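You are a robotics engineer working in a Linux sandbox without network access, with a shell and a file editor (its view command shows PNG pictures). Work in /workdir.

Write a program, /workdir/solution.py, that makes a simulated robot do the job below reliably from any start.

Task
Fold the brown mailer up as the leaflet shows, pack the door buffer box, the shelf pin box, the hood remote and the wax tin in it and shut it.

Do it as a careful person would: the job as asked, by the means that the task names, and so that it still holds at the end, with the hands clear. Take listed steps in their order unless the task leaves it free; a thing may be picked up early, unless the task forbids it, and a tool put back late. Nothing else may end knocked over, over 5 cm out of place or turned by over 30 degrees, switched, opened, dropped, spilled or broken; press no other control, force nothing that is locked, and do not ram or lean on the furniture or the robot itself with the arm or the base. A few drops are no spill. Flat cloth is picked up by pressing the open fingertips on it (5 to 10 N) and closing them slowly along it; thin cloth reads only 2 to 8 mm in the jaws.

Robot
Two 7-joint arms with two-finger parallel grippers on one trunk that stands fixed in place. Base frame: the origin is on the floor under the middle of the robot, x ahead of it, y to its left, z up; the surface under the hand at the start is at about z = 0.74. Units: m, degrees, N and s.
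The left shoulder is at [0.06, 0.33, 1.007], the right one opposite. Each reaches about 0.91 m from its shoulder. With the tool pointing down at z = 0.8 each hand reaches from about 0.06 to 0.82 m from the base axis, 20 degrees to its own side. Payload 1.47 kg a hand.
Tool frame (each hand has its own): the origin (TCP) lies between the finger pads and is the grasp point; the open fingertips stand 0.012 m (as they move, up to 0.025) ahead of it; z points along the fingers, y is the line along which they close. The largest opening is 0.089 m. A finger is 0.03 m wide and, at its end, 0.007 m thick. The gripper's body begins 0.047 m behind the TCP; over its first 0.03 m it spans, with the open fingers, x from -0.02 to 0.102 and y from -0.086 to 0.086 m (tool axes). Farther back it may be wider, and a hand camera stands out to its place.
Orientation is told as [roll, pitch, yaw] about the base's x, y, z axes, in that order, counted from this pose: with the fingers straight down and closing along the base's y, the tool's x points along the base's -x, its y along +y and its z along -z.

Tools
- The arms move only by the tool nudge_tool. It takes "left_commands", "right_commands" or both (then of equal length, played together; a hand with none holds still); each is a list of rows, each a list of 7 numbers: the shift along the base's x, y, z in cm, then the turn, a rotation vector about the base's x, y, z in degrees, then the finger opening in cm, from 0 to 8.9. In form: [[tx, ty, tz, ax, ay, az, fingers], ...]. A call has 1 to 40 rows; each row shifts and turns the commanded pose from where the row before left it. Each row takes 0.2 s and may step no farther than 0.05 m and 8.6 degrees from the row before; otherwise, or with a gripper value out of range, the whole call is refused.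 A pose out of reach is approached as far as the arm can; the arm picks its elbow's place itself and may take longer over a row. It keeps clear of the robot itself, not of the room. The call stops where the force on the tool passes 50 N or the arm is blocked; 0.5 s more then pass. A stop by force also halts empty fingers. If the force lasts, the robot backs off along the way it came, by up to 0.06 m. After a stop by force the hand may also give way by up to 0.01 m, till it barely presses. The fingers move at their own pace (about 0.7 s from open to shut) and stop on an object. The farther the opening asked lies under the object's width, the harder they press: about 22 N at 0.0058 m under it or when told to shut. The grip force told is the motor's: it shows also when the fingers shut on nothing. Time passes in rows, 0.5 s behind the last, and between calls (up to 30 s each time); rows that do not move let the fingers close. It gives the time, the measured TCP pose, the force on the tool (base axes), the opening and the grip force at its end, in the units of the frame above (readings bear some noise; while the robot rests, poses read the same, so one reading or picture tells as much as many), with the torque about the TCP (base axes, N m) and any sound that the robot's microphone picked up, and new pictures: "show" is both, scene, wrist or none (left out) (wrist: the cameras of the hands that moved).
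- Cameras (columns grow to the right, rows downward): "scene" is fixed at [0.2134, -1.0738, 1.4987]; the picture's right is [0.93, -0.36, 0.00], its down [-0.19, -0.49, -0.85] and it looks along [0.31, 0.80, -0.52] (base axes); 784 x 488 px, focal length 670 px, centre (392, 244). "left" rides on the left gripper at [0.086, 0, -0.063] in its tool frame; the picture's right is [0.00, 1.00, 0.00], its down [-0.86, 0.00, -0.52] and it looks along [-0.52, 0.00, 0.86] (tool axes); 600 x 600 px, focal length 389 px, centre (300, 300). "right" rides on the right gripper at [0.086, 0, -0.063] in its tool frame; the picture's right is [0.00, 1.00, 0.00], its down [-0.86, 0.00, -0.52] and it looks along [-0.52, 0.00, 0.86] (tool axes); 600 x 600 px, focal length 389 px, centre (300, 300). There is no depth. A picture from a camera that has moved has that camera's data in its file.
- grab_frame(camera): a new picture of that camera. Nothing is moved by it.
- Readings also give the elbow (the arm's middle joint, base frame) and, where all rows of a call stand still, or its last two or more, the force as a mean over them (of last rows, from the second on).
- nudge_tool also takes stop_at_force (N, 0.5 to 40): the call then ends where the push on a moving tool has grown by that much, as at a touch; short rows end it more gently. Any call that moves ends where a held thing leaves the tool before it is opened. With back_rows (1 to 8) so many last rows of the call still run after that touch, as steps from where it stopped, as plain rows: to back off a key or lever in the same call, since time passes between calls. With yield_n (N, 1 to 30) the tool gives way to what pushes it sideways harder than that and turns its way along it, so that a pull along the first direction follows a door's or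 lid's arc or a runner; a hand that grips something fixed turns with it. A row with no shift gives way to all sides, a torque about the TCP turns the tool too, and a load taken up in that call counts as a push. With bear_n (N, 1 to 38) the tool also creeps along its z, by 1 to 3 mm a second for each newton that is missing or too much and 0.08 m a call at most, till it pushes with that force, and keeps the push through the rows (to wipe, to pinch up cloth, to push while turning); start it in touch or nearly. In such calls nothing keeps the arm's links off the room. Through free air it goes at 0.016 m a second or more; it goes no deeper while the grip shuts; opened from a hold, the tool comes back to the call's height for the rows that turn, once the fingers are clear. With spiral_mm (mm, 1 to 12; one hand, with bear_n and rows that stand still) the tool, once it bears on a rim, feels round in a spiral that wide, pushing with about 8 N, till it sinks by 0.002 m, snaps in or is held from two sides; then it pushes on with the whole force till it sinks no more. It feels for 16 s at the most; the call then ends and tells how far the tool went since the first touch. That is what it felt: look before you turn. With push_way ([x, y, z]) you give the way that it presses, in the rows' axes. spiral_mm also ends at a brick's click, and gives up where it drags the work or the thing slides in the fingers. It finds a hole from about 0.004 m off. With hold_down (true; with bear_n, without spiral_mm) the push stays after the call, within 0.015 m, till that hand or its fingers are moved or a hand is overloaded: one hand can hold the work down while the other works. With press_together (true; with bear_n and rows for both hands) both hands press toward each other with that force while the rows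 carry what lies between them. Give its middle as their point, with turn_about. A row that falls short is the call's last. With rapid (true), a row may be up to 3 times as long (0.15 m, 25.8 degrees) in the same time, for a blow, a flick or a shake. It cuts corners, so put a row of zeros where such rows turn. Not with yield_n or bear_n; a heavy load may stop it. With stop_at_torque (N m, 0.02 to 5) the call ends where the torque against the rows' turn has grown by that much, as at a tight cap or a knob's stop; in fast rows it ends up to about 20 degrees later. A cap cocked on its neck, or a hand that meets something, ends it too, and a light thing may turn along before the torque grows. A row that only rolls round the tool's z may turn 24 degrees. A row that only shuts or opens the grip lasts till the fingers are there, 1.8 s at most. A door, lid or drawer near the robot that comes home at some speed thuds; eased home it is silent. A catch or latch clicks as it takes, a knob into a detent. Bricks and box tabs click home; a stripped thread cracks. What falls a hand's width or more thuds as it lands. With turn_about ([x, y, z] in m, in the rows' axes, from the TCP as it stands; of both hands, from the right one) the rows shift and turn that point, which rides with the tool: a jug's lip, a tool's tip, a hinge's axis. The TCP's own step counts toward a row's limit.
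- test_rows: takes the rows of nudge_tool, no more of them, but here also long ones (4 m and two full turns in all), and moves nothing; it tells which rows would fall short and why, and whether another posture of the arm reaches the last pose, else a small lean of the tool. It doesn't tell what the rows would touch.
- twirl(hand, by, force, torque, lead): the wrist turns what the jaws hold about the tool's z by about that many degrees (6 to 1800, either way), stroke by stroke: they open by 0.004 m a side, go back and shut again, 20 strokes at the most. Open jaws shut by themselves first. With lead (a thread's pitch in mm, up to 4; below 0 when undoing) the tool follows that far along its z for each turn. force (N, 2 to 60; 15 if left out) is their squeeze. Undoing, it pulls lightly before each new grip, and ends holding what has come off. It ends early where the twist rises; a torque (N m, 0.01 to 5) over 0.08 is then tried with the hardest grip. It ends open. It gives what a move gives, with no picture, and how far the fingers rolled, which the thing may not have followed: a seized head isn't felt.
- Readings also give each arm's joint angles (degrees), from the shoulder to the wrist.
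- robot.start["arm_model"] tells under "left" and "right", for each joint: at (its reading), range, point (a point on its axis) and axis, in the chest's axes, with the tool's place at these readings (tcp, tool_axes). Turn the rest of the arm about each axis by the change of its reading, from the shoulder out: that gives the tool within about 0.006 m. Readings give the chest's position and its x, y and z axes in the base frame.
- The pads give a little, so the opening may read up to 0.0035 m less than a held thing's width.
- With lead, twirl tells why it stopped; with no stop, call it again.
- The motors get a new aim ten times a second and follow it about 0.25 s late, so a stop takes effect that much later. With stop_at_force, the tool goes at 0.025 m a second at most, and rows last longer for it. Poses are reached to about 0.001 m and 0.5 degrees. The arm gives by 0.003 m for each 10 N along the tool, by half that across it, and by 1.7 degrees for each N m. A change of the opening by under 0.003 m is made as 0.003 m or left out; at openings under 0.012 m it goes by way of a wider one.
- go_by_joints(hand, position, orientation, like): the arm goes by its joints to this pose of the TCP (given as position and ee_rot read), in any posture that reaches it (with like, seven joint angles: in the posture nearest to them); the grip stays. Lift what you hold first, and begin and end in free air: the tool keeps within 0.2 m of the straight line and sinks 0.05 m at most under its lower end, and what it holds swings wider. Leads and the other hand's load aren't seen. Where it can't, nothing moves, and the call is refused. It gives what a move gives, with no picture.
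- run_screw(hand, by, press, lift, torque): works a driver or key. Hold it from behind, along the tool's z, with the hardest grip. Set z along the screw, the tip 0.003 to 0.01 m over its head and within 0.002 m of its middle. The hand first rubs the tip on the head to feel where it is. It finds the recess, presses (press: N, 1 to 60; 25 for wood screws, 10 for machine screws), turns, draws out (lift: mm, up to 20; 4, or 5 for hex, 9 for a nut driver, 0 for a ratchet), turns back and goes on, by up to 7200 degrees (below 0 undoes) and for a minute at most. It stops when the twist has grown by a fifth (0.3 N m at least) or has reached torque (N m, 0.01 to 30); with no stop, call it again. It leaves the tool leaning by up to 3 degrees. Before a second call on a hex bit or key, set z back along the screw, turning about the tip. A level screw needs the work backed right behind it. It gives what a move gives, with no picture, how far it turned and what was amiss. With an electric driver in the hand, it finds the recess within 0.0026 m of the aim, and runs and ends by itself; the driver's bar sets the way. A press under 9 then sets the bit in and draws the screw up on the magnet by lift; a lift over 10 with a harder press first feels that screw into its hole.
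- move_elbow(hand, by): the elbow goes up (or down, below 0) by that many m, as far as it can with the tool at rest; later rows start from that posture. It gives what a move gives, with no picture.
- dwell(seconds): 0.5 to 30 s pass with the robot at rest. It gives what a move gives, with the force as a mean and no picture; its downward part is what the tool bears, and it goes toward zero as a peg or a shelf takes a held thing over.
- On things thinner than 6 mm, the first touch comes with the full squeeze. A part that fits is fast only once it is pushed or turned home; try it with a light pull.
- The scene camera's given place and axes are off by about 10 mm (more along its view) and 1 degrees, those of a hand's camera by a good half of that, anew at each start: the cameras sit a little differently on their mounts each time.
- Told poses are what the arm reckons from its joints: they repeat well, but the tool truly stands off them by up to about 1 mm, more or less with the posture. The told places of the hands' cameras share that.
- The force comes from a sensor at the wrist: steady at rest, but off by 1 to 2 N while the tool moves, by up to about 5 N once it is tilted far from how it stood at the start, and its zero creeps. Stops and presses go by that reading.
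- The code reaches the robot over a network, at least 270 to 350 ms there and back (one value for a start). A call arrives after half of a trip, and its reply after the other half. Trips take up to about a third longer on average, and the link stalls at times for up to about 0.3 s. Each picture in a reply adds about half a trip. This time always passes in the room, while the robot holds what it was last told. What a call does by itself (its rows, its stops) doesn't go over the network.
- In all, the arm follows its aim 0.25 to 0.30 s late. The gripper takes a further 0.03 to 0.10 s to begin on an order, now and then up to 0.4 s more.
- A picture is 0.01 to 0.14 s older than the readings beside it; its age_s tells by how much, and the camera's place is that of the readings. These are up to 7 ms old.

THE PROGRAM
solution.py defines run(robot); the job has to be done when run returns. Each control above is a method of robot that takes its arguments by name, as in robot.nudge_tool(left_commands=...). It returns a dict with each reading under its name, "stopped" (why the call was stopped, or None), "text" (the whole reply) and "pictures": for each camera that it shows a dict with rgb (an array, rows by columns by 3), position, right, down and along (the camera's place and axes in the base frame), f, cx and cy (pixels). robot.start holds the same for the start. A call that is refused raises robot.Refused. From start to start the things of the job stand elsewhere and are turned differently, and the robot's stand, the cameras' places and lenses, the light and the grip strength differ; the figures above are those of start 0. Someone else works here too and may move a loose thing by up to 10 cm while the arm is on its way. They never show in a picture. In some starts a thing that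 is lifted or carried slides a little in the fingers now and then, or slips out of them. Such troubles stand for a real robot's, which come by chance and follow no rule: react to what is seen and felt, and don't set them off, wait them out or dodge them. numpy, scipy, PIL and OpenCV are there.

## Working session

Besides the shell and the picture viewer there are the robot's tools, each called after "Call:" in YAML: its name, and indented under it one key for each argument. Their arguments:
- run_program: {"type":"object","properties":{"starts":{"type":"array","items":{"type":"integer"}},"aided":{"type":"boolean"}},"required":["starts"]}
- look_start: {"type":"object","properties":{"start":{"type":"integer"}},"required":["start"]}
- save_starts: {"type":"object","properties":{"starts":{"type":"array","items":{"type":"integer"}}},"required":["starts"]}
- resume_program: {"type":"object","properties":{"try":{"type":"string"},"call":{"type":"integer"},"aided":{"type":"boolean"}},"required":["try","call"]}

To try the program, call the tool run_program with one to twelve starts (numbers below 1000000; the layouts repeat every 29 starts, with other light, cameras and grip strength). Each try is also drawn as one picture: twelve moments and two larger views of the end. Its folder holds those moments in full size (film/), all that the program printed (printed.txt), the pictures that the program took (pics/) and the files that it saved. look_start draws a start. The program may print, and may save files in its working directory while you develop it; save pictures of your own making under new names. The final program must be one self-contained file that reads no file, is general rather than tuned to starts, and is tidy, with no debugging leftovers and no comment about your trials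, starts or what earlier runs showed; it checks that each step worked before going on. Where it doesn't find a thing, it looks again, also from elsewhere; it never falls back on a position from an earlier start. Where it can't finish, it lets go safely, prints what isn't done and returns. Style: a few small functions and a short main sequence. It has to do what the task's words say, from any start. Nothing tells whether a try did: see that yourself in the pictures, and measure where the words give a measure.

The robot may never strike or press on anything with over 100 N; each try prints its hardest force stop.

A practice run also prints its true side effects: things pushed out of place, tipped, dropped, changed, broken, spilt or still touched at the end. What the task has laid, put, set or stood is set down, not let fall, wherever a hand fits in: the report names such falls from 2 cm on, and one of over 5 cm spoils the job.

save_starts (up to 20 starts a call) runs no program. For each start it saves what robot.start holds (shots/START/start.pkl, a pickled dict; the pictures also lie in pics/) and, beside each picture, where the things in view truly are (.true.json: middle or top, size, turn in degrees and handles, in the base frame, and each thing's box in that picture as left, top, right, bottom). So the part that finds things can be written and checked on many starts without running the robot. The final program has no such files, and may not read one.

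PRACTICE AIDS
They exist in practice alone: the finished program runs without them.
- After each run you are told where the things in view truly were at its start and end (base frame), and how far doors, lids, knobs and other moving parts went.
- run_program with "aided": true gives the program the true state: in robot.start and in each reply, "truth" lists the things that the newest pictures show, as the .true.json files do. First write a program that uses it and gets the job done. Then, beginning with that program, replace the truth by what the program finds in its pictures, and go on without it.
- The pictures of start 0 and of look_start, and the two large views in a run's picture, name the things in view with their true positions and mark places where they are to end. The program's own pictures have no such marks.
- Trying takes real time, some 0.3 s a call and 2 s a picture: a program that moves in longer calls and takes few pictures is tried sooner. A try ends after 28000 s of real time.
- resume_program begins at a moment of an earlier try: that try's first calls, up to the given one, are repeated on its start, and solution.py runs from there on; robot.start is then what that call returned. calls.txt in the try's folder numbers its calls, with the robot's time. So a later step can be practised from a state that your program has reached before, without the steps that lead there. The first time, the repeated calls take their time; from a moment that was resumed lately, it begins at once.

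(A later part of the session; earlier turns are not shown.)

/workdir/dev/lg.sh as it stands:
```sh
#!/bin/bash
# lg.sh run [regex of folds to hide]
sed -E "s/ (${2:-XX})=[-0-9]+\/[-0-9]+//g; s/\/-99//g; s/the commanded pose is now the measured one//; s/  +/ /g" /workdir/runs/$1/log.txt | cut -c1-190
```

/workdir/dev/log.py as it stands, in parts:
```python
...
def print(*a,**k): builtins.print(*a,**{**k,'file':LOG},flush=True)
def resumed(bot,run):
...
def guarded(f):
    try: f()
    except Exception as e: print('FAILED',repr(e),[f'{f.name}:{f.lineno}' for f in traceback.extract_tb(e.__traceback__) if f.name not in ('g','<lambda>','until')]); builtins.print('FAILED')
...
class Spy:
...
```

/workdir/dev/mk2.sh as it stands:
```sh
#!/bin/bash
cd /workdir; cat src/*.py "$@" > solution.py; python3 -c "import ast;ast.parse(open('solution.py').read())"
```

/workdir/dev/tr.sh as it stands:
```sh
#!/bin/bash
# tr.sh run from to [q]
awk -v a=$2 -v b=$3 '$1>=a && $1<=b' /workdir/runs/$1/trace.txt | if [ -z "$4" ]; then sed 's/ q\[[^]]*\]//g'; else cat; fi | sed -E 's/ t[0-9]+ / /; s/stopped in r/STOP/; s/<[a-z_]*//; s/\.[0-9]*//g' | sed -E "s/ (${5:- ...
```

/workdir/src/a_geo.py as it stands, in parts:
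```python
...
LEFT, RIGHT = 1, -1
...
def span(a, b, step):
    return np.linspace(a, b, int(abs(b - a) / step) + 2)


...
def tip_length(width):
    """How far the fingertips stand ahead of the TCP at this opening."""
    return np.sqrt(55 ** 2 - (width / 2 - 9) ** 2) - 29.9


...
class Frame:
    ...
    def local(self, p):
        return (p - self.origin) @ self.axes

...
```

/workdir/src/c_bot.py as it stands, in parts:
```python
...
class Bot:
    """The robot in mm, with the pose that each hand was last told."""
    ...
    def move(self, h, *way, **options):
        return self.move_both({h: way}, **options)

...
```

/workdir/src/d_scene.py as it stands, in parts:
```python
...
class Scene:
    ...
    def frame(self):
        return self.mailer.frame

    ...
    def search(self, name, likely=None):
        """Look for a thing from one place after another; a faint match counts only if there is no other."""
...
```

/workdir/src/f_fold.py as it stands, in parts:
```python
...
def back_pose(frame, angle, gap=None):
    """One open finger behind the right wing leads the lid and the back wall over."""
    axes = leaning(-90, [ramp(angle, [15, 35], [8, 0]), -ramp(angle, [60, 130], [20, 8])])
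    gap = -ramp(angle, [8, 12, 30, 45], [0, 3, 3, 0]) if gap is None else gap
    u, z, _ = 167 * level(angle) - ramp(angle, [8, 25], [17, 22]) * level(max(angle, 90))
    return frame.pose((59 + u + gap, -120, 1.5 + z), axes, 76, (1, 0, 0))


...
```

```bash
cd /workdir; dev/tr.sh 068_start432 164 212 '' "feR|beR|feL|beL" | cut -c1-170
```

```text
164 come_down |L [0 32 18] F[0 -0 0] w30 T[-0 0] 0 f=60 b=55 l=2
165 touch |L [-0 33 9] F[0 -0 0] w30 T[-0 0] 0 f=60 b=55 l=2
166 touch STOP |L [-0 33 9] F[0 -0 0] w30 T[-0 0] 0 f=60 b=55 l=2
167 bear |L [-1 33 8] F[-1 -3 24] w31 T[-0 0] 0 f=60 b=55 l=2
168 come_down |l [-1 33 8] F[-0 -3 24] w31 |R [-0 -205 30] F[-0 -0 -0] w60 T[-0 0] -0 f=60 b=55
169 touch |l [-1 33 8] F[-1 -3 24] w31 |R [-0 -205 11] F[-0 0 0] w60 T[-0 0] -0 f=60 b=55
170 touch STOP |l [-1 33 8] F[-0 -3 24] w31 |R [-0 -205 3] F[-0 -0 -0] w60 T[-0 0] -0 f=60 b=55
171 pry |l [-1 33 8] F[-0 -3 24] w31 |R [-0 -205 3] F[-1 0 2] w60 T[-0 0] -0 f=60 b=55
172 pry |l [-1 33 8] F[-0 -3 24] w31 |R [0 -198 3] F[-0 -2 3] w60 T[-0 0] -0 f=60 b=55
173 pry |l [-1 33 8] F[-0 -3 24] w31 |R [1 -197 2] F[-2 -8 5] w62 T[-0 0] -0 f=60 b=55
174 pry |l [-1 33 8] F[-0 -2 24] w31 |R [1 -197 2] F[-1 -10 3] w62 T[-0 0] -0 f=60 b=55
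175 pry |l [-1 35 8] F[-0 -0 24] w32 |R [0 -195 7] F[0 -8 -0] w62 T[-0 2] -0 f=60 b=55
176 pry |l [-1 35 8] F[-0 -0 24] w32 |R [0 -194 15] F[0 -9 0] w62 T[-0 2] -0 iR=6 toR=5 f=60 b=55
177 pry |l [-1 35 8] F[-0 -0 24] w32 |R [0 -192 23] F[-0 -8 1] w62 T[-0 2] -0 iR=9 toR=9 f=60 b=55
178 pry |l [-1 35 8] F[-0 -0 24] w32 |R [0 -189 28] F[-1 -9 2] w62 T[-0 2] -0 iR=12 toR=12 f=60 b=55
179 pry |l [-1 35 8] F[-0 -0 24] w32 |R [0 -186 35] F[-1 -8 2] w62 T[-0 2] -0 iR=15 toR=15 f=60 b=55
180 pry |l [-1 35 8] F[-0 -0 24] w32 |R [0 -182 41] F[-2 -7 2] w61 T[-0 2] -0 iR=22 toR=15 f=60 b=55
181 pry |l [-1 35 8] F[-0 -0 24] w32 |R [0 -177 46] F[-2 -8 4] w62 T[-0 2] -0 iR=28 toR=15 f=60 b=55
182 pry |l [-1 35 8] F[-0 -0 24] w32 |R [0 -172 52] F[-2 -6 5] w62 T[-0 2] -0 iR=36 toR=15 f=60 b=55
183 pry |l [-1 35 8] F[-0 -0 24] w32 |R [1 -165 56] F[-3 -6 6] w62 T[-0 2] -0 iR=45 toR=14 f=60 b=55
184 pry |l [-1 35 8] F[-0 -0 24] w32 |R [0 -174 65] F[-0 -0 0] w60 T[-0 2] -0 iR=18 f=60 b=55
185 raise_flap |l [-1 35 8] F[-0 -0 24] w32 |R [-3 -204 11] F[-0 0 -0] w60 T[-0 2] -0 iR=18 f=60 b=55
186 raise_flap |l [-1 35 8] F[-0 -0 24] w32 |R [-3 -51 106] F[-0 -1 0] w25 T[0 2] -0 iR=35 toR=11 f=60 b=55 oR=89
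187 raise_flap |l [-1 35 8] F[-0 -0 24] w32 |R [-6 -195 79] F[-0 -0 0] w0 T[-0 2] -0 iR=20 toR=4 f=60 b=55 oR=42
188 let_up STOP |L [-0 33 10] F[0 -0 0] w29 T[0 2] -0 iR=20 toR=4 f=60 b=55 oR=42
189 let_up |L [-1 35 97] F[1 -0 0] w29 T[0 2] 0 iR=20 toR=4 oR=42 f=60 b=55 l=2
190 draw_ears_together |L [0 99 86] F[0 -0 0] w89 T[0 2] -0 iR=20 toR=4 oR=42 f=60 b=55
191 touch |L [0 100 72] F[0 -0 0] w89 T[0 2] -0 iR=20 toR=4 oR=42 f=60 b=55
192 touch STOP |L [0 100 69] F[0 -0 1] w89 T[0 2] -0 iR=20 toR=4 oR=42 f=60 b=55
193 draw_ears_together |L [-0 96 51] F[1 -0 3] w20 T[-3 2] 0 iR=20 toR=4 oR=37 f=89 b=66
194 draw_ears_together |L [-0 99 85] F[0 -0 0] w88 T[-3 2] 0 iR=20 toR=4 oR=37 b=66 f=70
195 touch |L [-0 99 71] F[0 -0 0] w88 T[-3 2] 0 iR=20 toR=4 oR=37 b=66 f=70
196 touch STOP |L [0 99 67] F[0 -0 1] w89 T[-3 2] 0 iR=20 toR=4 oR=37 b=65 f=70
197 draw_ears_together |L [-1 97 52] F[-0 0 5] w20 T[-1 2] 0 iR=20 toR=4 oR=37 b=88 f=70
198 roll_in |l [-1 97 52] F[-0 0 5] w20 |R [-5 -90 72] F[-2 -4 11] w0 T[-0 5] -0 toR=26 iR=34 oR=90 b=89 f=68
199 roll_in |l [-1 97 51] F[0 0 4] w20 |R [-5 -87 69] F[-1 -3 22] w0 T[-0 5] -0 toR=54 iR=30 oR=90 b=89 f=68
200 roll_in |l [-1 97 51] F[-0 1 5] w20 |R [-5 -89 69] F[-0 -0 7] w0 T[-0 5] -0 toR=52 iR=28 oR=89 b=89 f=68
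201 roll_in |l [-1 97 51] F[-0 0 4] w20 |R [-3 -82 22] F[1 -0 9] w45 T[-0 5] -0 oR=88 iR=80 toR=35 b=89 f=68
202 roll_in |R [-5 -91 22] F[0 4 10] w44 T[-0 -3] -0 oR=88 iR=82 toR=35 b=89 f=68
203 grip |R [-5 -91 22] F[0 3 10] w44 T[-0 -3] -0 oR=88 iR=82 toR=34 b=89 f=68
204 grip |R [-5 -91 22] F[-0 -0 0] w44 T[-0 -4] -0 oR=88 iR=83 toR=34 b=89 f=68
205 roll_in STOP |R [-7 -96 85] F[-0 -0 0] w33 T[0 15] -0 iR=48 toR=27 oR=50 f=68 b=66
206 roll_in |R [-7 -95 81] F[-0 -0 0] w33 T[0 15] -0 iR=50 toR=28 oR=50 f=68 b=66
207 roll_in |R [-7 -95 67] F[0 -0 1] w33 T[0 16] -0 iR=66 toR=38 oR=47 f=68 b=66
208 roll_in |R [-16 -100 44] F[0 -0 1] w33 T[2 42] -4 iR=68 toR=37 oR=20 f=68 b=64
209 roll_in STOP |R [-12 -98 54] F[-0 -0 0] w33 T[2 42] -4 iR=60 toR=33 oR=30 f=68 b=64
210 let_up |L [-1 97 50] F[0 -0 0] w20 T[2 42] -4 iR=61 toR=32 oR=29 f=68 b=64
211 let_up |L [-1 97 101] F[0 -0 0] w20 T[2 42] -3 iR=61 toR=32 oR=29 f=68 b=64
212 travel |L [17 254 238] F[0 -0 0] w89 |R [7 -254 227] F[-0 -0 -0] w89 T[2 42] -3 iR=48 toR=27 f=68 b=64
```

```bash
cd /workdir; for r in runs/06[168]*; do echo -n "$(basename $r | cut -c2-3,10-): "; grep 'draw_ears_together<' $r/trace.txt | grep -v 'touch<' | sed 's/ q\[[^]]*\]//g' | awk 'NR%2==0' | python3 -c "
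import sys,re
for l in sys.stdin:
    g=lambda k:(re.search(' '+k+r'=(-?\d+)',l) or [0,'-'])[1]
    F=re.search(r'F\[([^]]*)\]',l)[1].split(); T=re.search(r'T\[([^]]*)\]',l); z=re.search(r'\|L \[([^]]*)\]',l)[1].split()[2]
    print('z',z,'F',F[0],F[2],'du',T and T[1].split()[0],'f',g('f'),'b',g('b'),'e',g('feL'),g('beL'),end=' || ')
print()"; done
```

```text
61126: z 53.5 F -0.1 5.2 du 2.1 f 86 b 82 e 83 82 || z 53.8 F -0.4 5.9 du 2.1 f 86 b 82 e 84 80 || 
61162: z 54.1 F -0.1 6.1 du 1.2 f 84 b 83 e 81 79 || z 53.4 F 0. 5.9 du 1.2 f 86 b 84 e 82 81 || 
61228: z 53. F -0.6 5.7 du 1.2 f 87 b 84 e 83 82 || z 52.3 F -0.2 5.3 du 1.2 f 89 b 84 e 81 80 || 
61260: z 53. F -0.4 5.7 du 0.9 f 86 b 81 e 84 81 || z 53. F -0.6 5.3 du 0.9 f 86 b 82 e 82 79 || 
6162: z 53.3 F 0. 5.3 du 0.9 f 85 b 84 e 84 81 || z 53. F -0.7 4.8 du 0.9 f 87 b 84 e 82 79 || 
6195: z 52.7 F -0.8 5.1 du -0. f 85 b 82 e 82 80 || z 53.2 F -0.6 5. du -0. f 83 b 82 e 81 80 || 
66155: z 53.4 F -0.2 5.5 du 1.3 f 84 b 81 e 82 79 || z 53.6 F -0.2 5.3 du 1.3 f 85 b 82 e 82 79 || 
66191: z 53.3 F 0.5 6.7 du 1.6 f 88 b 83 e 84 80 || z 53.5 F 0.5 6.7 du 1.6 f 88 b 83 e 84 79 || 
66257: z 53.4 F -0.2 6.5 du 1.3 f 85 b 84 e 85 82 || z 52.5 F -1. 6.4 du 1.3 f 88 b 84 e 83 80 || 
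66289: z 53.3 F -0.8 5.6 du -1. f 85 b 85 e 83 81 || z 53.7 F -0.2 6. du -1. f 85 b 86 e 83 81 || 
66294: z 54.6 F -0.8 8.6 du -1. f 82 b 85 e 81 81 || z 54.9 F -0.8 7.6 du -1. f 83 b 84 e 81 82 || 
6691: z 53.7 F -0.1 6.8 du -0.7 f 84 b 87 e 84 84 || z 52.8 F 0. 6. du -0.7 f 88 b 87 e 83 82 || 
68294: z 54.1 F 0.2 6.9 du -1.2 f 85 b 87 e 81 81 || z 53.3 F 0.3 6.4 du -1.2 f 87 b 87 e 82 80 || 
68323: z 54.1 F -0.3 6.3 du -0.8 f 83 b 87 e 82 82 || z 53.7 F -1.4 7. du -0.8 f 86 b 88 e 82 82 || 
68344: z 53.1 F 0.2 6.5 du -1.2 f 85 b 86 e 81 81 || z 53.5 F -0.3 6.4 du -1.2 f 85 b 86 e 81 80 || 
68366: z 53.4 F -0.4 5. du 1.1 f 87 b 84 e 81 80 || z 53.1 F -0.6 5.3 du 1.1 f 89 b 84 e 82 81 || 
68390: 
68419: z 53.9 F -0.9 6.4 du -0.3 f 84 b 83 e 81 79 || z 53.7 F 0.7 6. du -0.3 f 85 b 84 e 81 79 || 
68432: z 51.7 F 1.7 3.1 du -3.3 f 89 b 66 e 85 79 || z 52.8 F -0.4 5.8 du -1.3 f 70 b 88 e 80 81 || z 52.9 F 0.1 6. du -0.7 f 87 b 84 e 78 79 || z 52.7 F 0.6 6.2 du -0.7 f 86 b 85 e 78 79 || 
6891: z 54. F 0.3 6.3 du 0.4 f 86 b 85 e 81 82 || z 52.9 F 0.4 6.1 du -0.6 f 88 b 87 e 81 82 || 
```

```bash
cd /workdir; dev/tr.sh 068_start432 252 281 '' "feR|beR|feL|beL" | cut -c1-150 | grep -v 'touch\|draw_ears'; dev/tr.sh 068_start366 1 600 '' "feR|beR|feL|beL" | grep 'roll_in' | head -12 | cut -c1-150
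```

```text
252 bear |L [-0 34 8] F[1 -3 23] w31 T[0 1] 0 f=68 b=64 iR=48 toR=27
253 raise_flap |l [-0 34 8] F[1 -3 23] w31 |R [-5 -192 87] F[-0 -0 0] w0 T[0 1] 0 iR=48 f=68 toR=27 b=64 oR=36
254 raise_flap |l [-0 34 8] F[1 -3 23] w31 |R [-5 -71 103] F[-0 -0 0] w0 T[0 1] 0 f=68 iR=48 b=64 toR=27 oR=36
255 raise_flap |l [-0 34 8] F[1 -3 23] w31 |R [-8 -195 79] F[-0 -0 0] w0 T[0 1] 0 iR=48 toR=27 f=68 b=64 oR=36
256 let_up STOP |L [-0 33 10] F[0 -0 0] w30 T[-0 1] 0 iR=48 toR=27 f=68 b=64 oR=36
257 let_up |L [-0 34 98] F[0 -0 0] w30 T[-0 1] 0 iR=48 toR=27 oR=36 f=68 b=64
266 roll_in |l [0 98 52] F[0 0 5] w19 |R [-8 -90 67] F[-0 -0 1] w0 T[-0 1] 0 iR=70 toR=42 oR=67 b=85 f=87
267 roll_in |l [0 98 52] F[0 0 5] w19 |R [-8 -88 64] F[1 -0 12] w0 T[-0 1] 0 iR=74 toR=44 oR=68 b=85 f=87
268 roll_in |l [0 98 52] F[0 -0 5] w19 |R [-8 -90 66] F[-0 -0 1] w0 T[-0 1] 0 iR=72 toR=43 oR=66 b=86 f=87
269 roll_in |l [0 98 52] F[0 0 5] w19 |R [-8 -84 16] F[-0 -0 1] w32 T[-0 1] 0 iR=105 oR=89 toR=51 f=87 b=86
270 roll_in |l [0 97 52] F[0 -0 5] w19 |R [-7 -95 15] F[-0 0 -0] w9 T[-0 0] 0 iR=121 oR=90 toR=58 f=87 b=86
271 grip |l [0 97 52] F[0 -0 5] w19 |R [-7 -95 15] F[-0 -0 -0] w9 T[-0 0] 0 iR=121 oR=90 toR=59 f=87 b=86
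272 grip |l [0 97 52] F[0 -0 5] w19 |R [-8 -96 14] F[0 0 0] w24 T[-0 0] 0 oR=90 iR=119 toR=52 f=87 b=86
273 roll_in |R [-8 -95 84] F[-0 -0 0] w25 T[0 -18] 0 toR=44 iR=112 oR=89 oL=12 toL=3 f=85 b=85
274 roll_in |l [0 98 51] F[0 0 3] w19 |R [-8 -96 81] F[-0 -1 0] w17 T[0 -14] 0 toR=46 iR=122 oR=90 oL=11 toL=3 f=85 b=84
275 roll_in |l [0 98 52] F[0 1 3] w19 |R [-8 -97 66] F[-0 -2 0] w14 T[0 -10] 0 toR=48 iR=124 oR=90 oL=8 f=85 b=84
276 roll_in |l [-0 97 50] F[-0 0 2] w19 |R [-15 -103 43] F[1 -0 0] w11 T[-5 -11] -0 toR=54 iR=122 oR=90 oL=5 f=85 b=85
277 roll_in |l [1 95 53] F[0 -2 4] w20 |R [-8 -96 110] F[-0 1 -4] w14 T[-0 -9] 0 toR=49 iR=123 oR=90 f=85 b=84
278 let_up |L [1 96 55] F[0 -0 3] w20 |r [-8 -97 110] F[-0 0 -3] w13 T[0 -9] 0 toR=50 iR=123 oR=90 f=85 b=84
279 let_up |L [0 96 101] F[0 -0 0] w20 T[0 -0] 0 toR=59 iR=121 oR=90 f=85 b=84
280 travel |L [-2 254 236] F[0 -0 0] w89 |R [27 -256 239] F[-0 -0 -0] w88 T[6 -132] -28 iR=73 f=71 toR=32 oR=52 b=69
240 roll_in |l [0 96 52] F[-0 1 5] w19 |R [-6 -91 69] F[-0 -2 9] w0 T[1 1] 0 toR=58 iR=30 oR=90 f=89 b=85
241 roll_in |l [0 96 52] F[0 1 4] w19 |R [-6 -89 65] F[2 -4 21] w0 T[1 1] 0 toR=93 iR=20 oR=90 f=89 b=85
242 roll_in |l [0 96 52] F[0 1 4] w19 |R [-6 -90 66] F[1 -0 5] w0 T[1 1] 0 toR=81 iR=20 oR=90 f=89 b=85
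243 roll_in |l [0 96 52] F[-0 0 4] w19 |R [-6 -84 14] F[0 1 0] w34 T[1 1] 0 iR=60 oR=89 toR=96 f=90 b=85
244 roll_in |l [0 96 52] F[0 0 3] w19 |R [-6 -95 15] F[-1 1 5] w9 T[1 -1] 0 iR=110 oR=90 toR=70 f=91 b=87
247 roll_in |l [0 96 52] F[0 1 3] w19 |R [-6 -97 82] F[-0 0 0] w24 T[1 -1] 0 toR=76 iR=103 oR=90 f=91 b=87
248 roll_in |l [0 96 52] F[0 0 4] w19 |R [-6 -97 81] F[-0 0 -0] w0 T[1 -1] 0 toR=77 iR=102 oR=90 f=91 b=87
249 roll_in |l [0 96 52] F[0 0 3] w19 |R [-6 -97 67] F[-0 -0 2] w0 T[1 -1] 0 toR=81 iR=98 oR=90 f=91 b=87
250 roll_in |l [-0 96 52] F[0 0 3] w19 |R [-6 -95 65] F[0 -2 42] w0 T[1 -1] 0 toR=94 oR=90 iR=86 f=91 b=87
251 roll_in |l [0 96 52] F[-0 1 3] w19 |R [-6 -96 108] F[-0 0 -0] w0 T[1 -1] 0 toR=93 oR=90 iR=86 f=91 b=87
283 roll_in |L [-6 90 71] F[-3 4 9] w0 |r [-5 -97 65] F[1 -2 23] w0 T[-0 -4] 0 toR=93 toL=40 iL=33 oR=90 iR=86 oL=90 f=88 b=87
284 roll_in |L [-6 87 65] F[1 1 17] w0 |r [-5 -97 65] F[1 -2 23] w0 T[-0 -4] 0 toR=93 toL=94 iL=21 oR=90 iR=86 oL=90 f=88 b=87
```

```bash
cd /workdir; for r in runs/06[6-8]*; do echo -n "$(basename $r | cut -c2-3,10-): "; grep ' shut_lid' $r/trace.txt | sed 's/ q\[[^]]*\]//g' | sed -n 2,4p | python3 -c "
import sys,re
for l in sys.stdin:
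    g=lambda k:(re.search(' '+k+r'=(-?\d+)',l) or [0,'-'])[1]
    m=re.search(r'\|L \[([^]]*)\] F\[([^]]*)\] w(\d+)',l); p=m[1].split(); F=m[2].split(); T=re.search(r'T\[([^]]*)\]',l)
    print(p[0],p[2],'F',F[0],F[2],'w',m[3],'l',g('l'),'t',g('t'),end=' || ')
print()"; done | grep '||'; for r in runs/06[168]*; do echo -n "$(basename $r | cut -c2-3,10-): clicks $(grep -c 'click' $r/log.txt) rolls $(grep -c 'roll_in' $r/log.txt): "; grep ' roll_in' $r/trace.txt | sed 's/ q\[[^]]*\]//g' | python3 -c "
import sys,re
L=[(int(l.split()[0]),l) for l in sys.stdin]
for i,(n,l) in enumerate(L):
    if i==0 or n-L[i-1][0]>8:
        m=re.search(r'\|[LR] \[([^]]*)\] F\[([^]]*)\] w(\d+)',L[i+1][1]); print('z',m[1].split()[2],'F',m[2].split()[2],re.findall(r'to[LR]=\d+',L[i+1][1])[-1:],end=' || ')
print()"; done
```

```text
66155: 42.6 168.3 F -1.8 5.3 w 42 l 7 t 106 || -27.6 88.5 F -4.3 5. w 48 l 62 t 108 || -36.7 96.2 F 1.6 3.6 w 68 l 61 t 104 || 
66257: 42.3 166. F -1.6 5.4 w 42 l 7 t 110 || -27.5 86. F -4.3 5.3 w 46 l 64 t 110 || -37.6 94. F 2.2 2. w 69 l 64 t 104 || 
66289: 42.9 165.6 F -1.4 5.5 w 41 l 8 t 115 || -27.4 84.3 F -3.1 3.8 w 47 l 65 t 112 || -36.4 92.5 F 1.8 2.8 w 69 l 64 t 104 || 
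67191: 42.2 167.2 F -1.3 6.1 w 42 l 8 t 109 || -27.4 86.5 F -2.4 4.8 w 47 l 64 t 108 || -36.9 95. F 3.2 2.8 w 68 l 63 t 104 || 
68294: 41.3 168. F -1.1 5.6 w 43 l 7 t 109 || -28.9 86.7 F -2.3 2.5 w 48 l 66 t 107 || -38. 96.2 F 2. 2.8 w 69 l 63 t 104 || 
68323: 43. 167.5 F -1.8 7.1 w 42 l 7 t 112 || -26. 87.1 F -3.6 5.5 w 46 l 63 t 115 || -36.1 95.3 F 2.3 3.3 w 69 l 62 t 104 || 
68344: 42.5 168.6 F -1.3 6.5 w 42 l 7 t 108 || -27.2 88.3 F -3.3 5.2 w 46 l 62 t 113 || -37.7 95.7 F 2.6 1.8 w 68 l 62 t 66 || 
68366: 40.8 167.9 F -2.2 3.9 w 42 l 7 t 108 || -29.1 87.9 F -2.6 2.1 w 47 l 63 t 108 || -38.1 96.6 F 1.6 1.1 w 69 l 62 t 104 || 
68419: 42.2 169.6 F -1.2 6.1 w 42 l 9 t 105 || -27. 88.5 F -2.2 4.5 w 48 l 62 t 110 || -36.2 96.4 F 2.5 3.4 w 69 l 61 t 104 || 
6891: 40.8 165.3 F -1.1 5.9 w 42 l 8 t 112 || -28.5 84.9 F -1.8 4.9 w 47 l 65 t 110 || -38.2 93.1 F 1.7 4.2 w 69 l 65 t 104 || 
61126: clicks 2 rolls 2: z 67.1 F 22.5 ['toR=72'] || z 64.4 F 13.2 ['toR=93'] || 
61162: clicks 1 rolls 1: z 64.7 F 21. ['toR=91'] || 
61228: clicks 1 rolls 4: z 66.8 F 16.5 ['toR=86'] || z 55.3 F -0.3 ['toR=94'] || z 55.8 F -0.2 ['toR=94'] || z 56.4 F -0.2 ['toR=94'] || 
61260: clicks 1 rolls 5: z 66.8 F 25. ['toR=74'] || z 55. F 0.1 ['toR=93'] || z 53.6 F 0. ['toR=93'] || z 55.3 F 0. ['toR=93'] || z 55. F 0.1 ['toR=92'] || 
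6162: clicks 1 rolls 5: z 66.1 F 15.7 ['toR=84'] || z 54.8 F -0.8 ['toR=94'] || z 54.3 F -0.7 ['toR=94'] || z 54.8 F -0.5 ['toR=94'] || z 54.6 F -1.1 ['toR=94'] || 
6195: clicks 1 rolls 5: z 66.6 F 17.5 ['toR=76'] || z 54.7 F 0. ['toR=92'] || z 55.4 F 0.3 ['toR=91'] || z 55.1 F 0.3 ['toR=91'] || z 55.6 F 0.6 ['toR=91'] || 
66155: clicks 2 rolls 2: z 66.1 F 21.6 ['toR=78'] || z 65.8 F 15. ['toL=83'] || 
66191: clicks 2 rolls 2: z 65.8 F 23.5 ['toR=84'] || z 66.5 F 19.3 ['toL=85'] || 
66257: clicks 2 rolls 2: z 65.1 F 14. ['toR=93'] || z 64.7 F 17.3 ['toR=94'] || 
66289: clicks 2 rolls 2: z 65. F 18.9 ['toR=96'] || z 65.2 F 17.2 ['toR=94'] || 
66294: clicks 2 rolls 2: z 66.1 F 16.3 ['toR=81'] || z 65.8 F 19.7 ['toL=88'] || 
6691: clicks 2 rolls 2: z 65.5 F 15.4 ['toR=86'] || z 64.8 F 18.9 ['toL=97'] || 
68294: clicks 2 rolls 2: z 65.7 F 13.6 ['toR=87'] || z 64.5 F 17.5 ['toR=94'] || 
68323: clicks 2 rolls 2: z 65. F 14.5 ['toR=94'] || z 65.5 F 23. ['toL=99'] || 
68344: clicks 2 rolls 2: z 64.6 F 14. ['toR=98'] || z 65.1 F 19.8 ['toR=94'] || 
68366: clicks 2 rolls 2: z 65.2 F 21.3 ['toR=93'] || z 65.3 F 17. ['toL=94'] || 
68390: clicks 0 rolls 0: 
68419: clicks 2 rolls 2: z 65.9 F 21. ['toR=84'] || z 67. F 18.2 ['toL=80'] || 
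68432: clicks 0 rolls 2: z 69.1 F 22. ['toR=54'] || z 64.4 F 12.4 ['toR=44'] || 
6891: clicks 2 rolls 2: z 65. F 14.6 ['toR=93'] || z 65.2 F 19. ['toL=96'] || 
```

```bash
cd /workdir; for r in runs/06[168]*; do echo -n "$(basename $r | cut -c2-3,10-): "; grep ' lift_back' $r/trace.txt | sed 's/ q\[[^]]*\]//g' | python3 -c "
import sys,re
for i,l in enumerate(sys.stdin):
    g=lambda k:(re.search(' '+k+r'=(-?\d+)',l) or [0,'-'])[1]
    m=re.search(r'\|R \[([^]]*)\] F\[([^]]*)\] w(\d+)',l); p=m[1].split(); F=m[2].split(); n=re.search(r'\|l \[([^]]*)\] F\[([^]]*)\]',l)
    if float(p[0])<90: print(p[0],p[2],'F',F[0],F[2],'lF',n and n[2],'b',g('b'),'l',g('l'),'wi',g('wiR'),end=' || ')
print()"; done; dev/lg.sh 068_start419 'f|b|feR|beR|oR|toR|iR|feL|beL|oL|toL|iL' | sed -n '1,60p' | grep -A28 'carry_in hood' | head -30
```

```text
61126: 49.5 160.1 F 3.3 10.2 lF -1.7 0.1 24.2 b 68 l 17 wi 2 || 
61162: 49.3 158.4 F 3. 9.4 lF -2.3 -0.5 23.6 b 67 l 18 wi 4 || 
61228: 44. 148.7 F 1.1 0.3 lF -2.5 -0.3 23.4 b 75 l 10 wi - || 
61260: 44.4 149.4 F 1.7 0.2 lF -2.6 0. 24.2 b 75 l 10 wi - || 
6162: 44.4 149.4 F 1.7 -0.4 lF -3.1 -0.8 25. b 75 l 10 wi - || 
6195: 44.8 148. F 1.8 -0.3 lF -2.9 -1.2 24.1 b 75 l 10 wi - || 
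66155: 45.1 148.7 F 1.3 0.9 lF -2.8 1. 24.9 b 75 l 11 wi - || 
66191: 50.2 158.5 F 3.1 9.2 lF -1.3 0. 24.3 b 64 l 24 wi - || 44.8 147.9 F 1.5 0.7 lF -0.6 -1.5 23.7 b 67 l 24 wi - || 
66257: 51.9 161. F 4.1 9.3 lF -2.8 -0.5 23.6 b 70 l 13 wi - || 
66289: 50.1 160.1 F 3.5 9.9 lF -3.3 0.4 23.1 b 69 l 15 wi - || 
66294: 50.6 159.1 F 2.9 9.6 lF -2.1 0.5 23. b 65 l 21 wi 3 || 45.2 150. F 0.7 -0.4 lF -2.1 -1.8 22.3 b 68 l 23 wi - || 
6691: 49.6 159.3 F 3.6 9.3 lF -1.1 -0.1 24.3 b 69 l 15 wi 3 || 
68294: 45. 149. F -0.1 -0.5 lF -1.6 -1.7 23.2 b 9 l - wi - || 44.2 149.9 F 1.2 0.4 lF -1.6 0.7 23.8 b 75 l 10 wi - || 
68323: 46.1 149.8 F -0.1 0. lF -2.3 0.1 24.6 b 8 l - wi - || 45.6 149.7 F 1.2 0.7 lF -1.6 -0.9 23.4 b 75 l 10 wi - || 
68344: 44. 149.3 F 1.3 -0.6 lF -2.9 -0.8 24.6 b 75 l 10 wi - || 
68366: 45.4 150. F 1. 0.1 lF -1.9 0.2 24.1 b 75 l 10 wi - || 
68390: 50.3 158.6 F 2.5 9.4 lF -2.4 0.1 24. b 64 l 21 wi 4 || 
68419: 47.4 155. F 1.9 6. lF -2. 0.2 23.3 b 57 l 35 wi - || 
68432: 49.6 159.1 F 3.4 9.3 lF -1.8 -1.3 23.8 b 68 l 15 wi 3 || 
6891: 49.3 158.2 F 3.6 9.6 lF -1.4 -0.4 23. b 70 l 15 wi 3 || 
== 288 carry_in hood remote t=689
#310 F(526.3,-62.8,-1.9) 0.95 err[ 0.3 1.2 -0.5] l=-2/-2
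 in box hood remote 3 [-10. 59.7] (array([-9.3, 60.5, 11. ]), 89.0, 0)
== 310 carry_in door buffer box t=741
 lowered 13.7
#329 F(526.4,-62.6,-1.8) 0.96 err[ 0.4 1.4 -0.3] l=-2/-2
 thing off door buffer box F(518.4,-79.6,178.0) [-0.6 7.4 0. ] 1
 in box door buffer box 20 [ -7.5 -17.2] (array([ -6.6, -24.6, 11. ]), 178.0, 0)
== 329 carry_in shelf pin box t=795
#352 F(526.0,-60.1,-2.1) 0.94 err[ 1. 0.9 -0. ] l=-1/-2
 not seen door buffer box [0.518, -0.085, 0.751]
 not seen hood remote [0.519, 0.01, 0.751]
 thing off shelf pin box F(527.0,-34.1,182.0) [3. 5.9 4. ] 1
 in box shelf pin box 3 [ 0.1 26. ] (array([-2.7, 20. , 21. ]), 88.0, 19)
== 352 put_right shelf pin box t=855
#366 F(532.2,-63.8,-2.5) 0.93 err[ 0.2 1.2 -0.2] l=-1/-2
 not seen door buffer box [0.541, -0.122, 0.751]
 not seen hood remote [0.526, 0.007, 0.751]
 in box shelf pin box 3 [14.3 15.6] (array([16.1, 16.6, 12. ]), 92.0, 0)
== 366 put_right hood remote t=907
#381 F(532.7,-63.6,-2.5) 0.94 err[ 0.7 1.4 -0.2] l=-2/-2
 thing off door buffer box F(535.4,-110.6,174.0) [-5.6 11.4 1. ] 1
 not seen hood remote [0.538, 0.006, 0.751]
 in box hood remote 3 [ 2. 68.2] (array([ 2.3, 69.7, 11. ]), 88.0, 0)
== 381 put_right hood remote t=961
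#396 F(532.5,-63.5,-2.5) 0.93 err[ 0.5 1.5 -0.2] l=-1/-2
 thing off door buffer box F(535.4,-110.6,534.0) [-5.6 11.4 1. ] 1
 not seen hood remote [0.533, 0.0, 0.751]
 in box hood remote 3 [-2.8 63.9] (array([-2.3, 63.5, 11. ]), 90.0, 0)
```

```bash
cd /workdir; dev/tr.sh 068_start419 318 324 '' 'f|b|feR|beR|oR|toR|iR|feL|beL|oL|toL|iL'; grep -n ' pry\| lift_back' runs/068_start419/trace.txt | tail -5 | cut -c1-60; cat > dev/x.py <<'E'
def run(robot):
    bot=Bot(Spy(robot))
    def f():
        scene=resumed(bot,'066_start191'); frame=scene.frame; start=8
        bot.move(RIGHT, *[back_pose(frame, a, 10) for a in span(start + 27, start, 14)])
        A=span(start, 82, 3)
        for i in range(0,len(A),2):
            bot.move(RIGHT, *[back_pose(frame, a) for a in A[i:i+2]], step=12)
            p=back_pose(frame,A[i:i+2][-1]); print(bot.robot.n,round(A[i:i+2][-1]),frame.local(p.at+p.axes[:,2]*tip_length(76)))
    guarded(f)
E
dev/mk2.sh dev/log.py dev/x.py
```

```text
318 set_in |R [152 -358 34] F[-0 0 -0] w43 T[-0 -1] -0 l=-2
319 travel |R [-9 -278 35] F[-0 0 -0] w43 T[-0 -1] -0
320 set_in |R [-5 -23 82] F[-0 0 -0] w43 T[-0 -1] -0 l=-2
321 lower STOP |R [-4 -23 19] F[0 0 1] w44 T[-0 -1] -0 l=-2
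322 grip |R [-5 -23 19] F[-0 0 -0] w49 T[-0 -1] -0 l=-2
323 find_packed |R [-19 -24 166] F[-0 -0 -0] w49 T[-0 -1] -0 l=-2
324 travel |R [-38 -6 149] F[-0 0 0] w89 T[-0 -1] -0 l=-2
213:248 t586 pry<raise_flap |L [0.6 183. 41.1] F[-1. 8.5 4.5
214:249 t588 pry<raise_flap |L [0.7 178. 47.1] F[-1.2 7.9 5.
215:250 t589 pry<raise_flap |L [0.5 171.9 52.9] F[-0.5 7.2 6
216:251 t590 pry<raise_flap |L [0.9 165.6 57.5] F[-1.1 5.5 6
217:252 t592 pry<raise_flap |L [-0.3 173.3 65.8] F[0.2 -0.2 
```

Call:
resume_program:
  try: "066_start191"
  call: 151
  aided: true

```text
start 191: the program ran to its end; ended at 385 s after 17 calls; force stops 0; side effects: wb box is still touched; wb box right dust is still touched; picture: runs/069_start191/film.png
truly, at the start (base frame, m): brown mailer middle [0.547, -0.216, 0.741], turned -76.0 degrees; door buffer box middle [0.802, -0.386, 0.748], turned 34.0 degrees; brown mailer inside top [0.551, -0.215, 0.743], turned -76.0 degrees; shelf pin box middle [0.544, 0.235, 0.749], turned 167.0 degrees; hood remote middle [0.62, -0.505, 0.748], turned 174.0 degrees; wax tin middle [0.713, 0.024, 0.749], turned 47.0 degrees; brown mailer left inner wall middle [0.499, -0.022, 0.741], turned to 0.0 degrees (shut 90.0, open 0.0); brown mailer left wall top middle [0.508, -0.056, 0.741], turned to 0.0 degrees (shut 90.0, open 0.0); brown mailer left outer wall middle [0.516, -0.089, 0.741], turned to -0.0 degrees (shut 90.0, open 0.0); brown mailer left front ear middle [0.432, -0.119, 0.741], turned to -0.0 degrees (shut 90.0, open 0.0); brown mailer left back ear middle [0.605, -0.077, 0.741], turned to 0.0 degrees (shut 90.0, open 0.0); brown mailer right front ear middle [0.49, -0.355, 0.741], turned to -0.0 degrees (shut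 90.0, open 0.0); brown mailer left lid wing middle [0.696, -0.065, 0.741], turned to 0.0 degrees (shut 90.0, open 0.0); brown mailer right inner wall middle [0.595, -0.409, 0.741], turned to 0.0 degrees (shut 90.0, open 0.0); brown mailer front wall middle [0.46, -0.237, 0.741], turned to 0.0 degrees (shut 90.0, open 0.0); brown mailer right wall top middle [0.587, -0.376, 0.741], turned to 0.0 degrees (shut 90.0, open 0.0)
truly, at the end (base frame, m): brown mailer middle [0.492, -0.06, 0.741], turned -89.0 degrees; door buffer box middle [0.709, -0.38, 0.748], turned 34.0 degrees; brown mailer inside top [0.496, -0.06, 0.743], turned -89.0 degrees; shelf pin box middle [0.593, 0.259, 0.749], turned 166.0 degrees; wax tin middle [0.678, 0.132, 0.749], turned 47.0 degrees; brown mailer right lid wing middle [0.572, -0.169, 0.861], turned to 0.6 degrees (shut 90.0, open 0.0); brown mailer front wall middle [0.422, -0.061, 0.771], turned to 68.4 degrees (shut 90.0, open 0.0); brown mailer left outer wall middle [0.491, 0.07, 0.742], turned to 0.0 degrees (shut 90.0, open 0.0); brown mailer left front ear middle [0.421, 0.061, 0.77], turned to -0.2 degrees (shut 90.0, open 0.0); brown mailer back wall middle [0.559, -0.059, 0.772], turned to 75.8 degrees (shut 90.0, open 0.0); brown mailer left back ear middle [0.557, 0.062, 0.771], turned to 0.1 degrees (shut 90.0, open 0.0); brown mailer left wall top middle [0.49, 0.105, 0.742], turned to -0.0 degrees (shut 90.0, open 0.0); brown mailer tuck flap middle [0.578, -0.059, 0.945], turned to 0.0 degrees (shut 90.0, open 0.0); brown mailer lid middle [0.571, -0.059, 0.86], turned to 9.7 degrees (shut 90.0, open 0.0); brown mailer right back ear middle [0.56, -0.18, 0.771], turned to 0.0 degrees (shut 90.0, open 0.0); brown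 mailer left lid wing middle [0.57, 0.051, 0.861], turned to 0.0 degrees (shut 90.0, open 0.0)
truly, parts that move: brown mailer left inner wall turns from 90 (shut) to 0 (open) degrees: 0 at the start, 0 to 0 on the way, 0 at the end; brown mailer left wall top turns from 90 (shut) to 0 (open) degrees: 0 at the start, 0 to 0 on the way, -0 at the end; brown mailer left outer wall turns from 90 (shut) to 0 (open) degrees: -0 at the start, -0 to -0 on the way, 0 at the end; brown mailer left front ear turns from 90 (shut) to 0 (open) degrees: -0 at the start, -0.3 to -0 on the way, -0.2 at the end; brown mailer left back ear turns from 90 (shut) to 0 (open) degrees: 0 at the start, 0 to 0.1 on the way, 0.1 at the end; brown mailer right front ear turns from 90 (shut) to 0 (open) degrees: -0 at the start, -0.3 to -0 on the way, -0.3 at the end; brown mailer left lid wing turns from 90 (shut) to 0 (open) degrees: 0 at the start, 0 to 0 on the way, 0 at the end; brown mailer right inner wall turns from 90 (shut) to 0 (open) degrees: 0 at the start, 0 to 0 on the way, 0 at the end
```

```bash
cd /workdir; dev/tr.sh 069_start191 1 30 '' 'f' | sed 's/|l[^|]*//' | cut -c1-90 | paste - <(echo; tail -13 runs/069_start191/log.txt)
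```

```text
4 _run_code |R [197 -106 19] F[0 0 0] w76 T[0 0] 0 b=9	
5 _run_code |R [185 -107 28] F[3 0 0] w77 T[0 0] 0 b=12	5 11 [ 183.5 -106.8   25.7]
6 _run_code |R [181 -107 43] F[3 0 1] w77 T[0 0] 0 b=16	6 17 [ 178.4 -106.7   40.2]
7 _run_code |R [175 -107 57] F[4 0 1] w77 T[0 0] 0 b=21 l=3	7 23 [ 172.3 -106.5   53.2]
8 _run_code |R [168 -107 70] F[4 0 1] w77 T[0 0] 0 b=25 l=6	8 29 [ 164.6 -106.2   66.5]
9 _run_code |R [159 -107 83] F[4 0 2] w77 T[0 0] 0 b=29 l=8	9 35 [ 156.3 -105.9   79.6]
10 _run_code |R [149 -107 96] F[3 0 1] w77 T[0 0] 0 b=34 l=9	10 41 [ 147.  -105.9   93.2]
11 _run_code |R [138 -107 108] F[3 -0 1] w77 T[0 0] 0 b=39 l=10	11 46 [ 136.  -105.9  105.7]
12 _run_code |R [125 -107 119] F[2 -0 1] w77 T[0 0] 0 b=45 l=10	12 52 [ 122.9 -105.9  116.9]
13 _run_code |R [110 -105 128] F[1 -0 0] w76 T[0 0] 0 b=51 l=10	13 58 [ 108.7 -105.9  126.7]
14 _run_code |R [94 -104 136] F[1 0 1] w76 T[0 0] 0 b=58 l=10	14 64 [  93.6 -105.8  134.9]
15 _run_code |R [78 -105 143] F[1 0 0] w76 T[0 0] 0 b=64 l=10	15 70 [  77.7 -105.8  141.3]
16 _run_code |R [62 -105 147] F[1 0 1] w76 T[0 0] 0 b=70 l=10	16 76 [  61.2 -105.7  146. ]
17 _run_code |R [45 -105 149] F[1 1 1] w76 T[0 0] 0 b=76 l=10	17 82 [  44.2 -105.6  149.1]
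```

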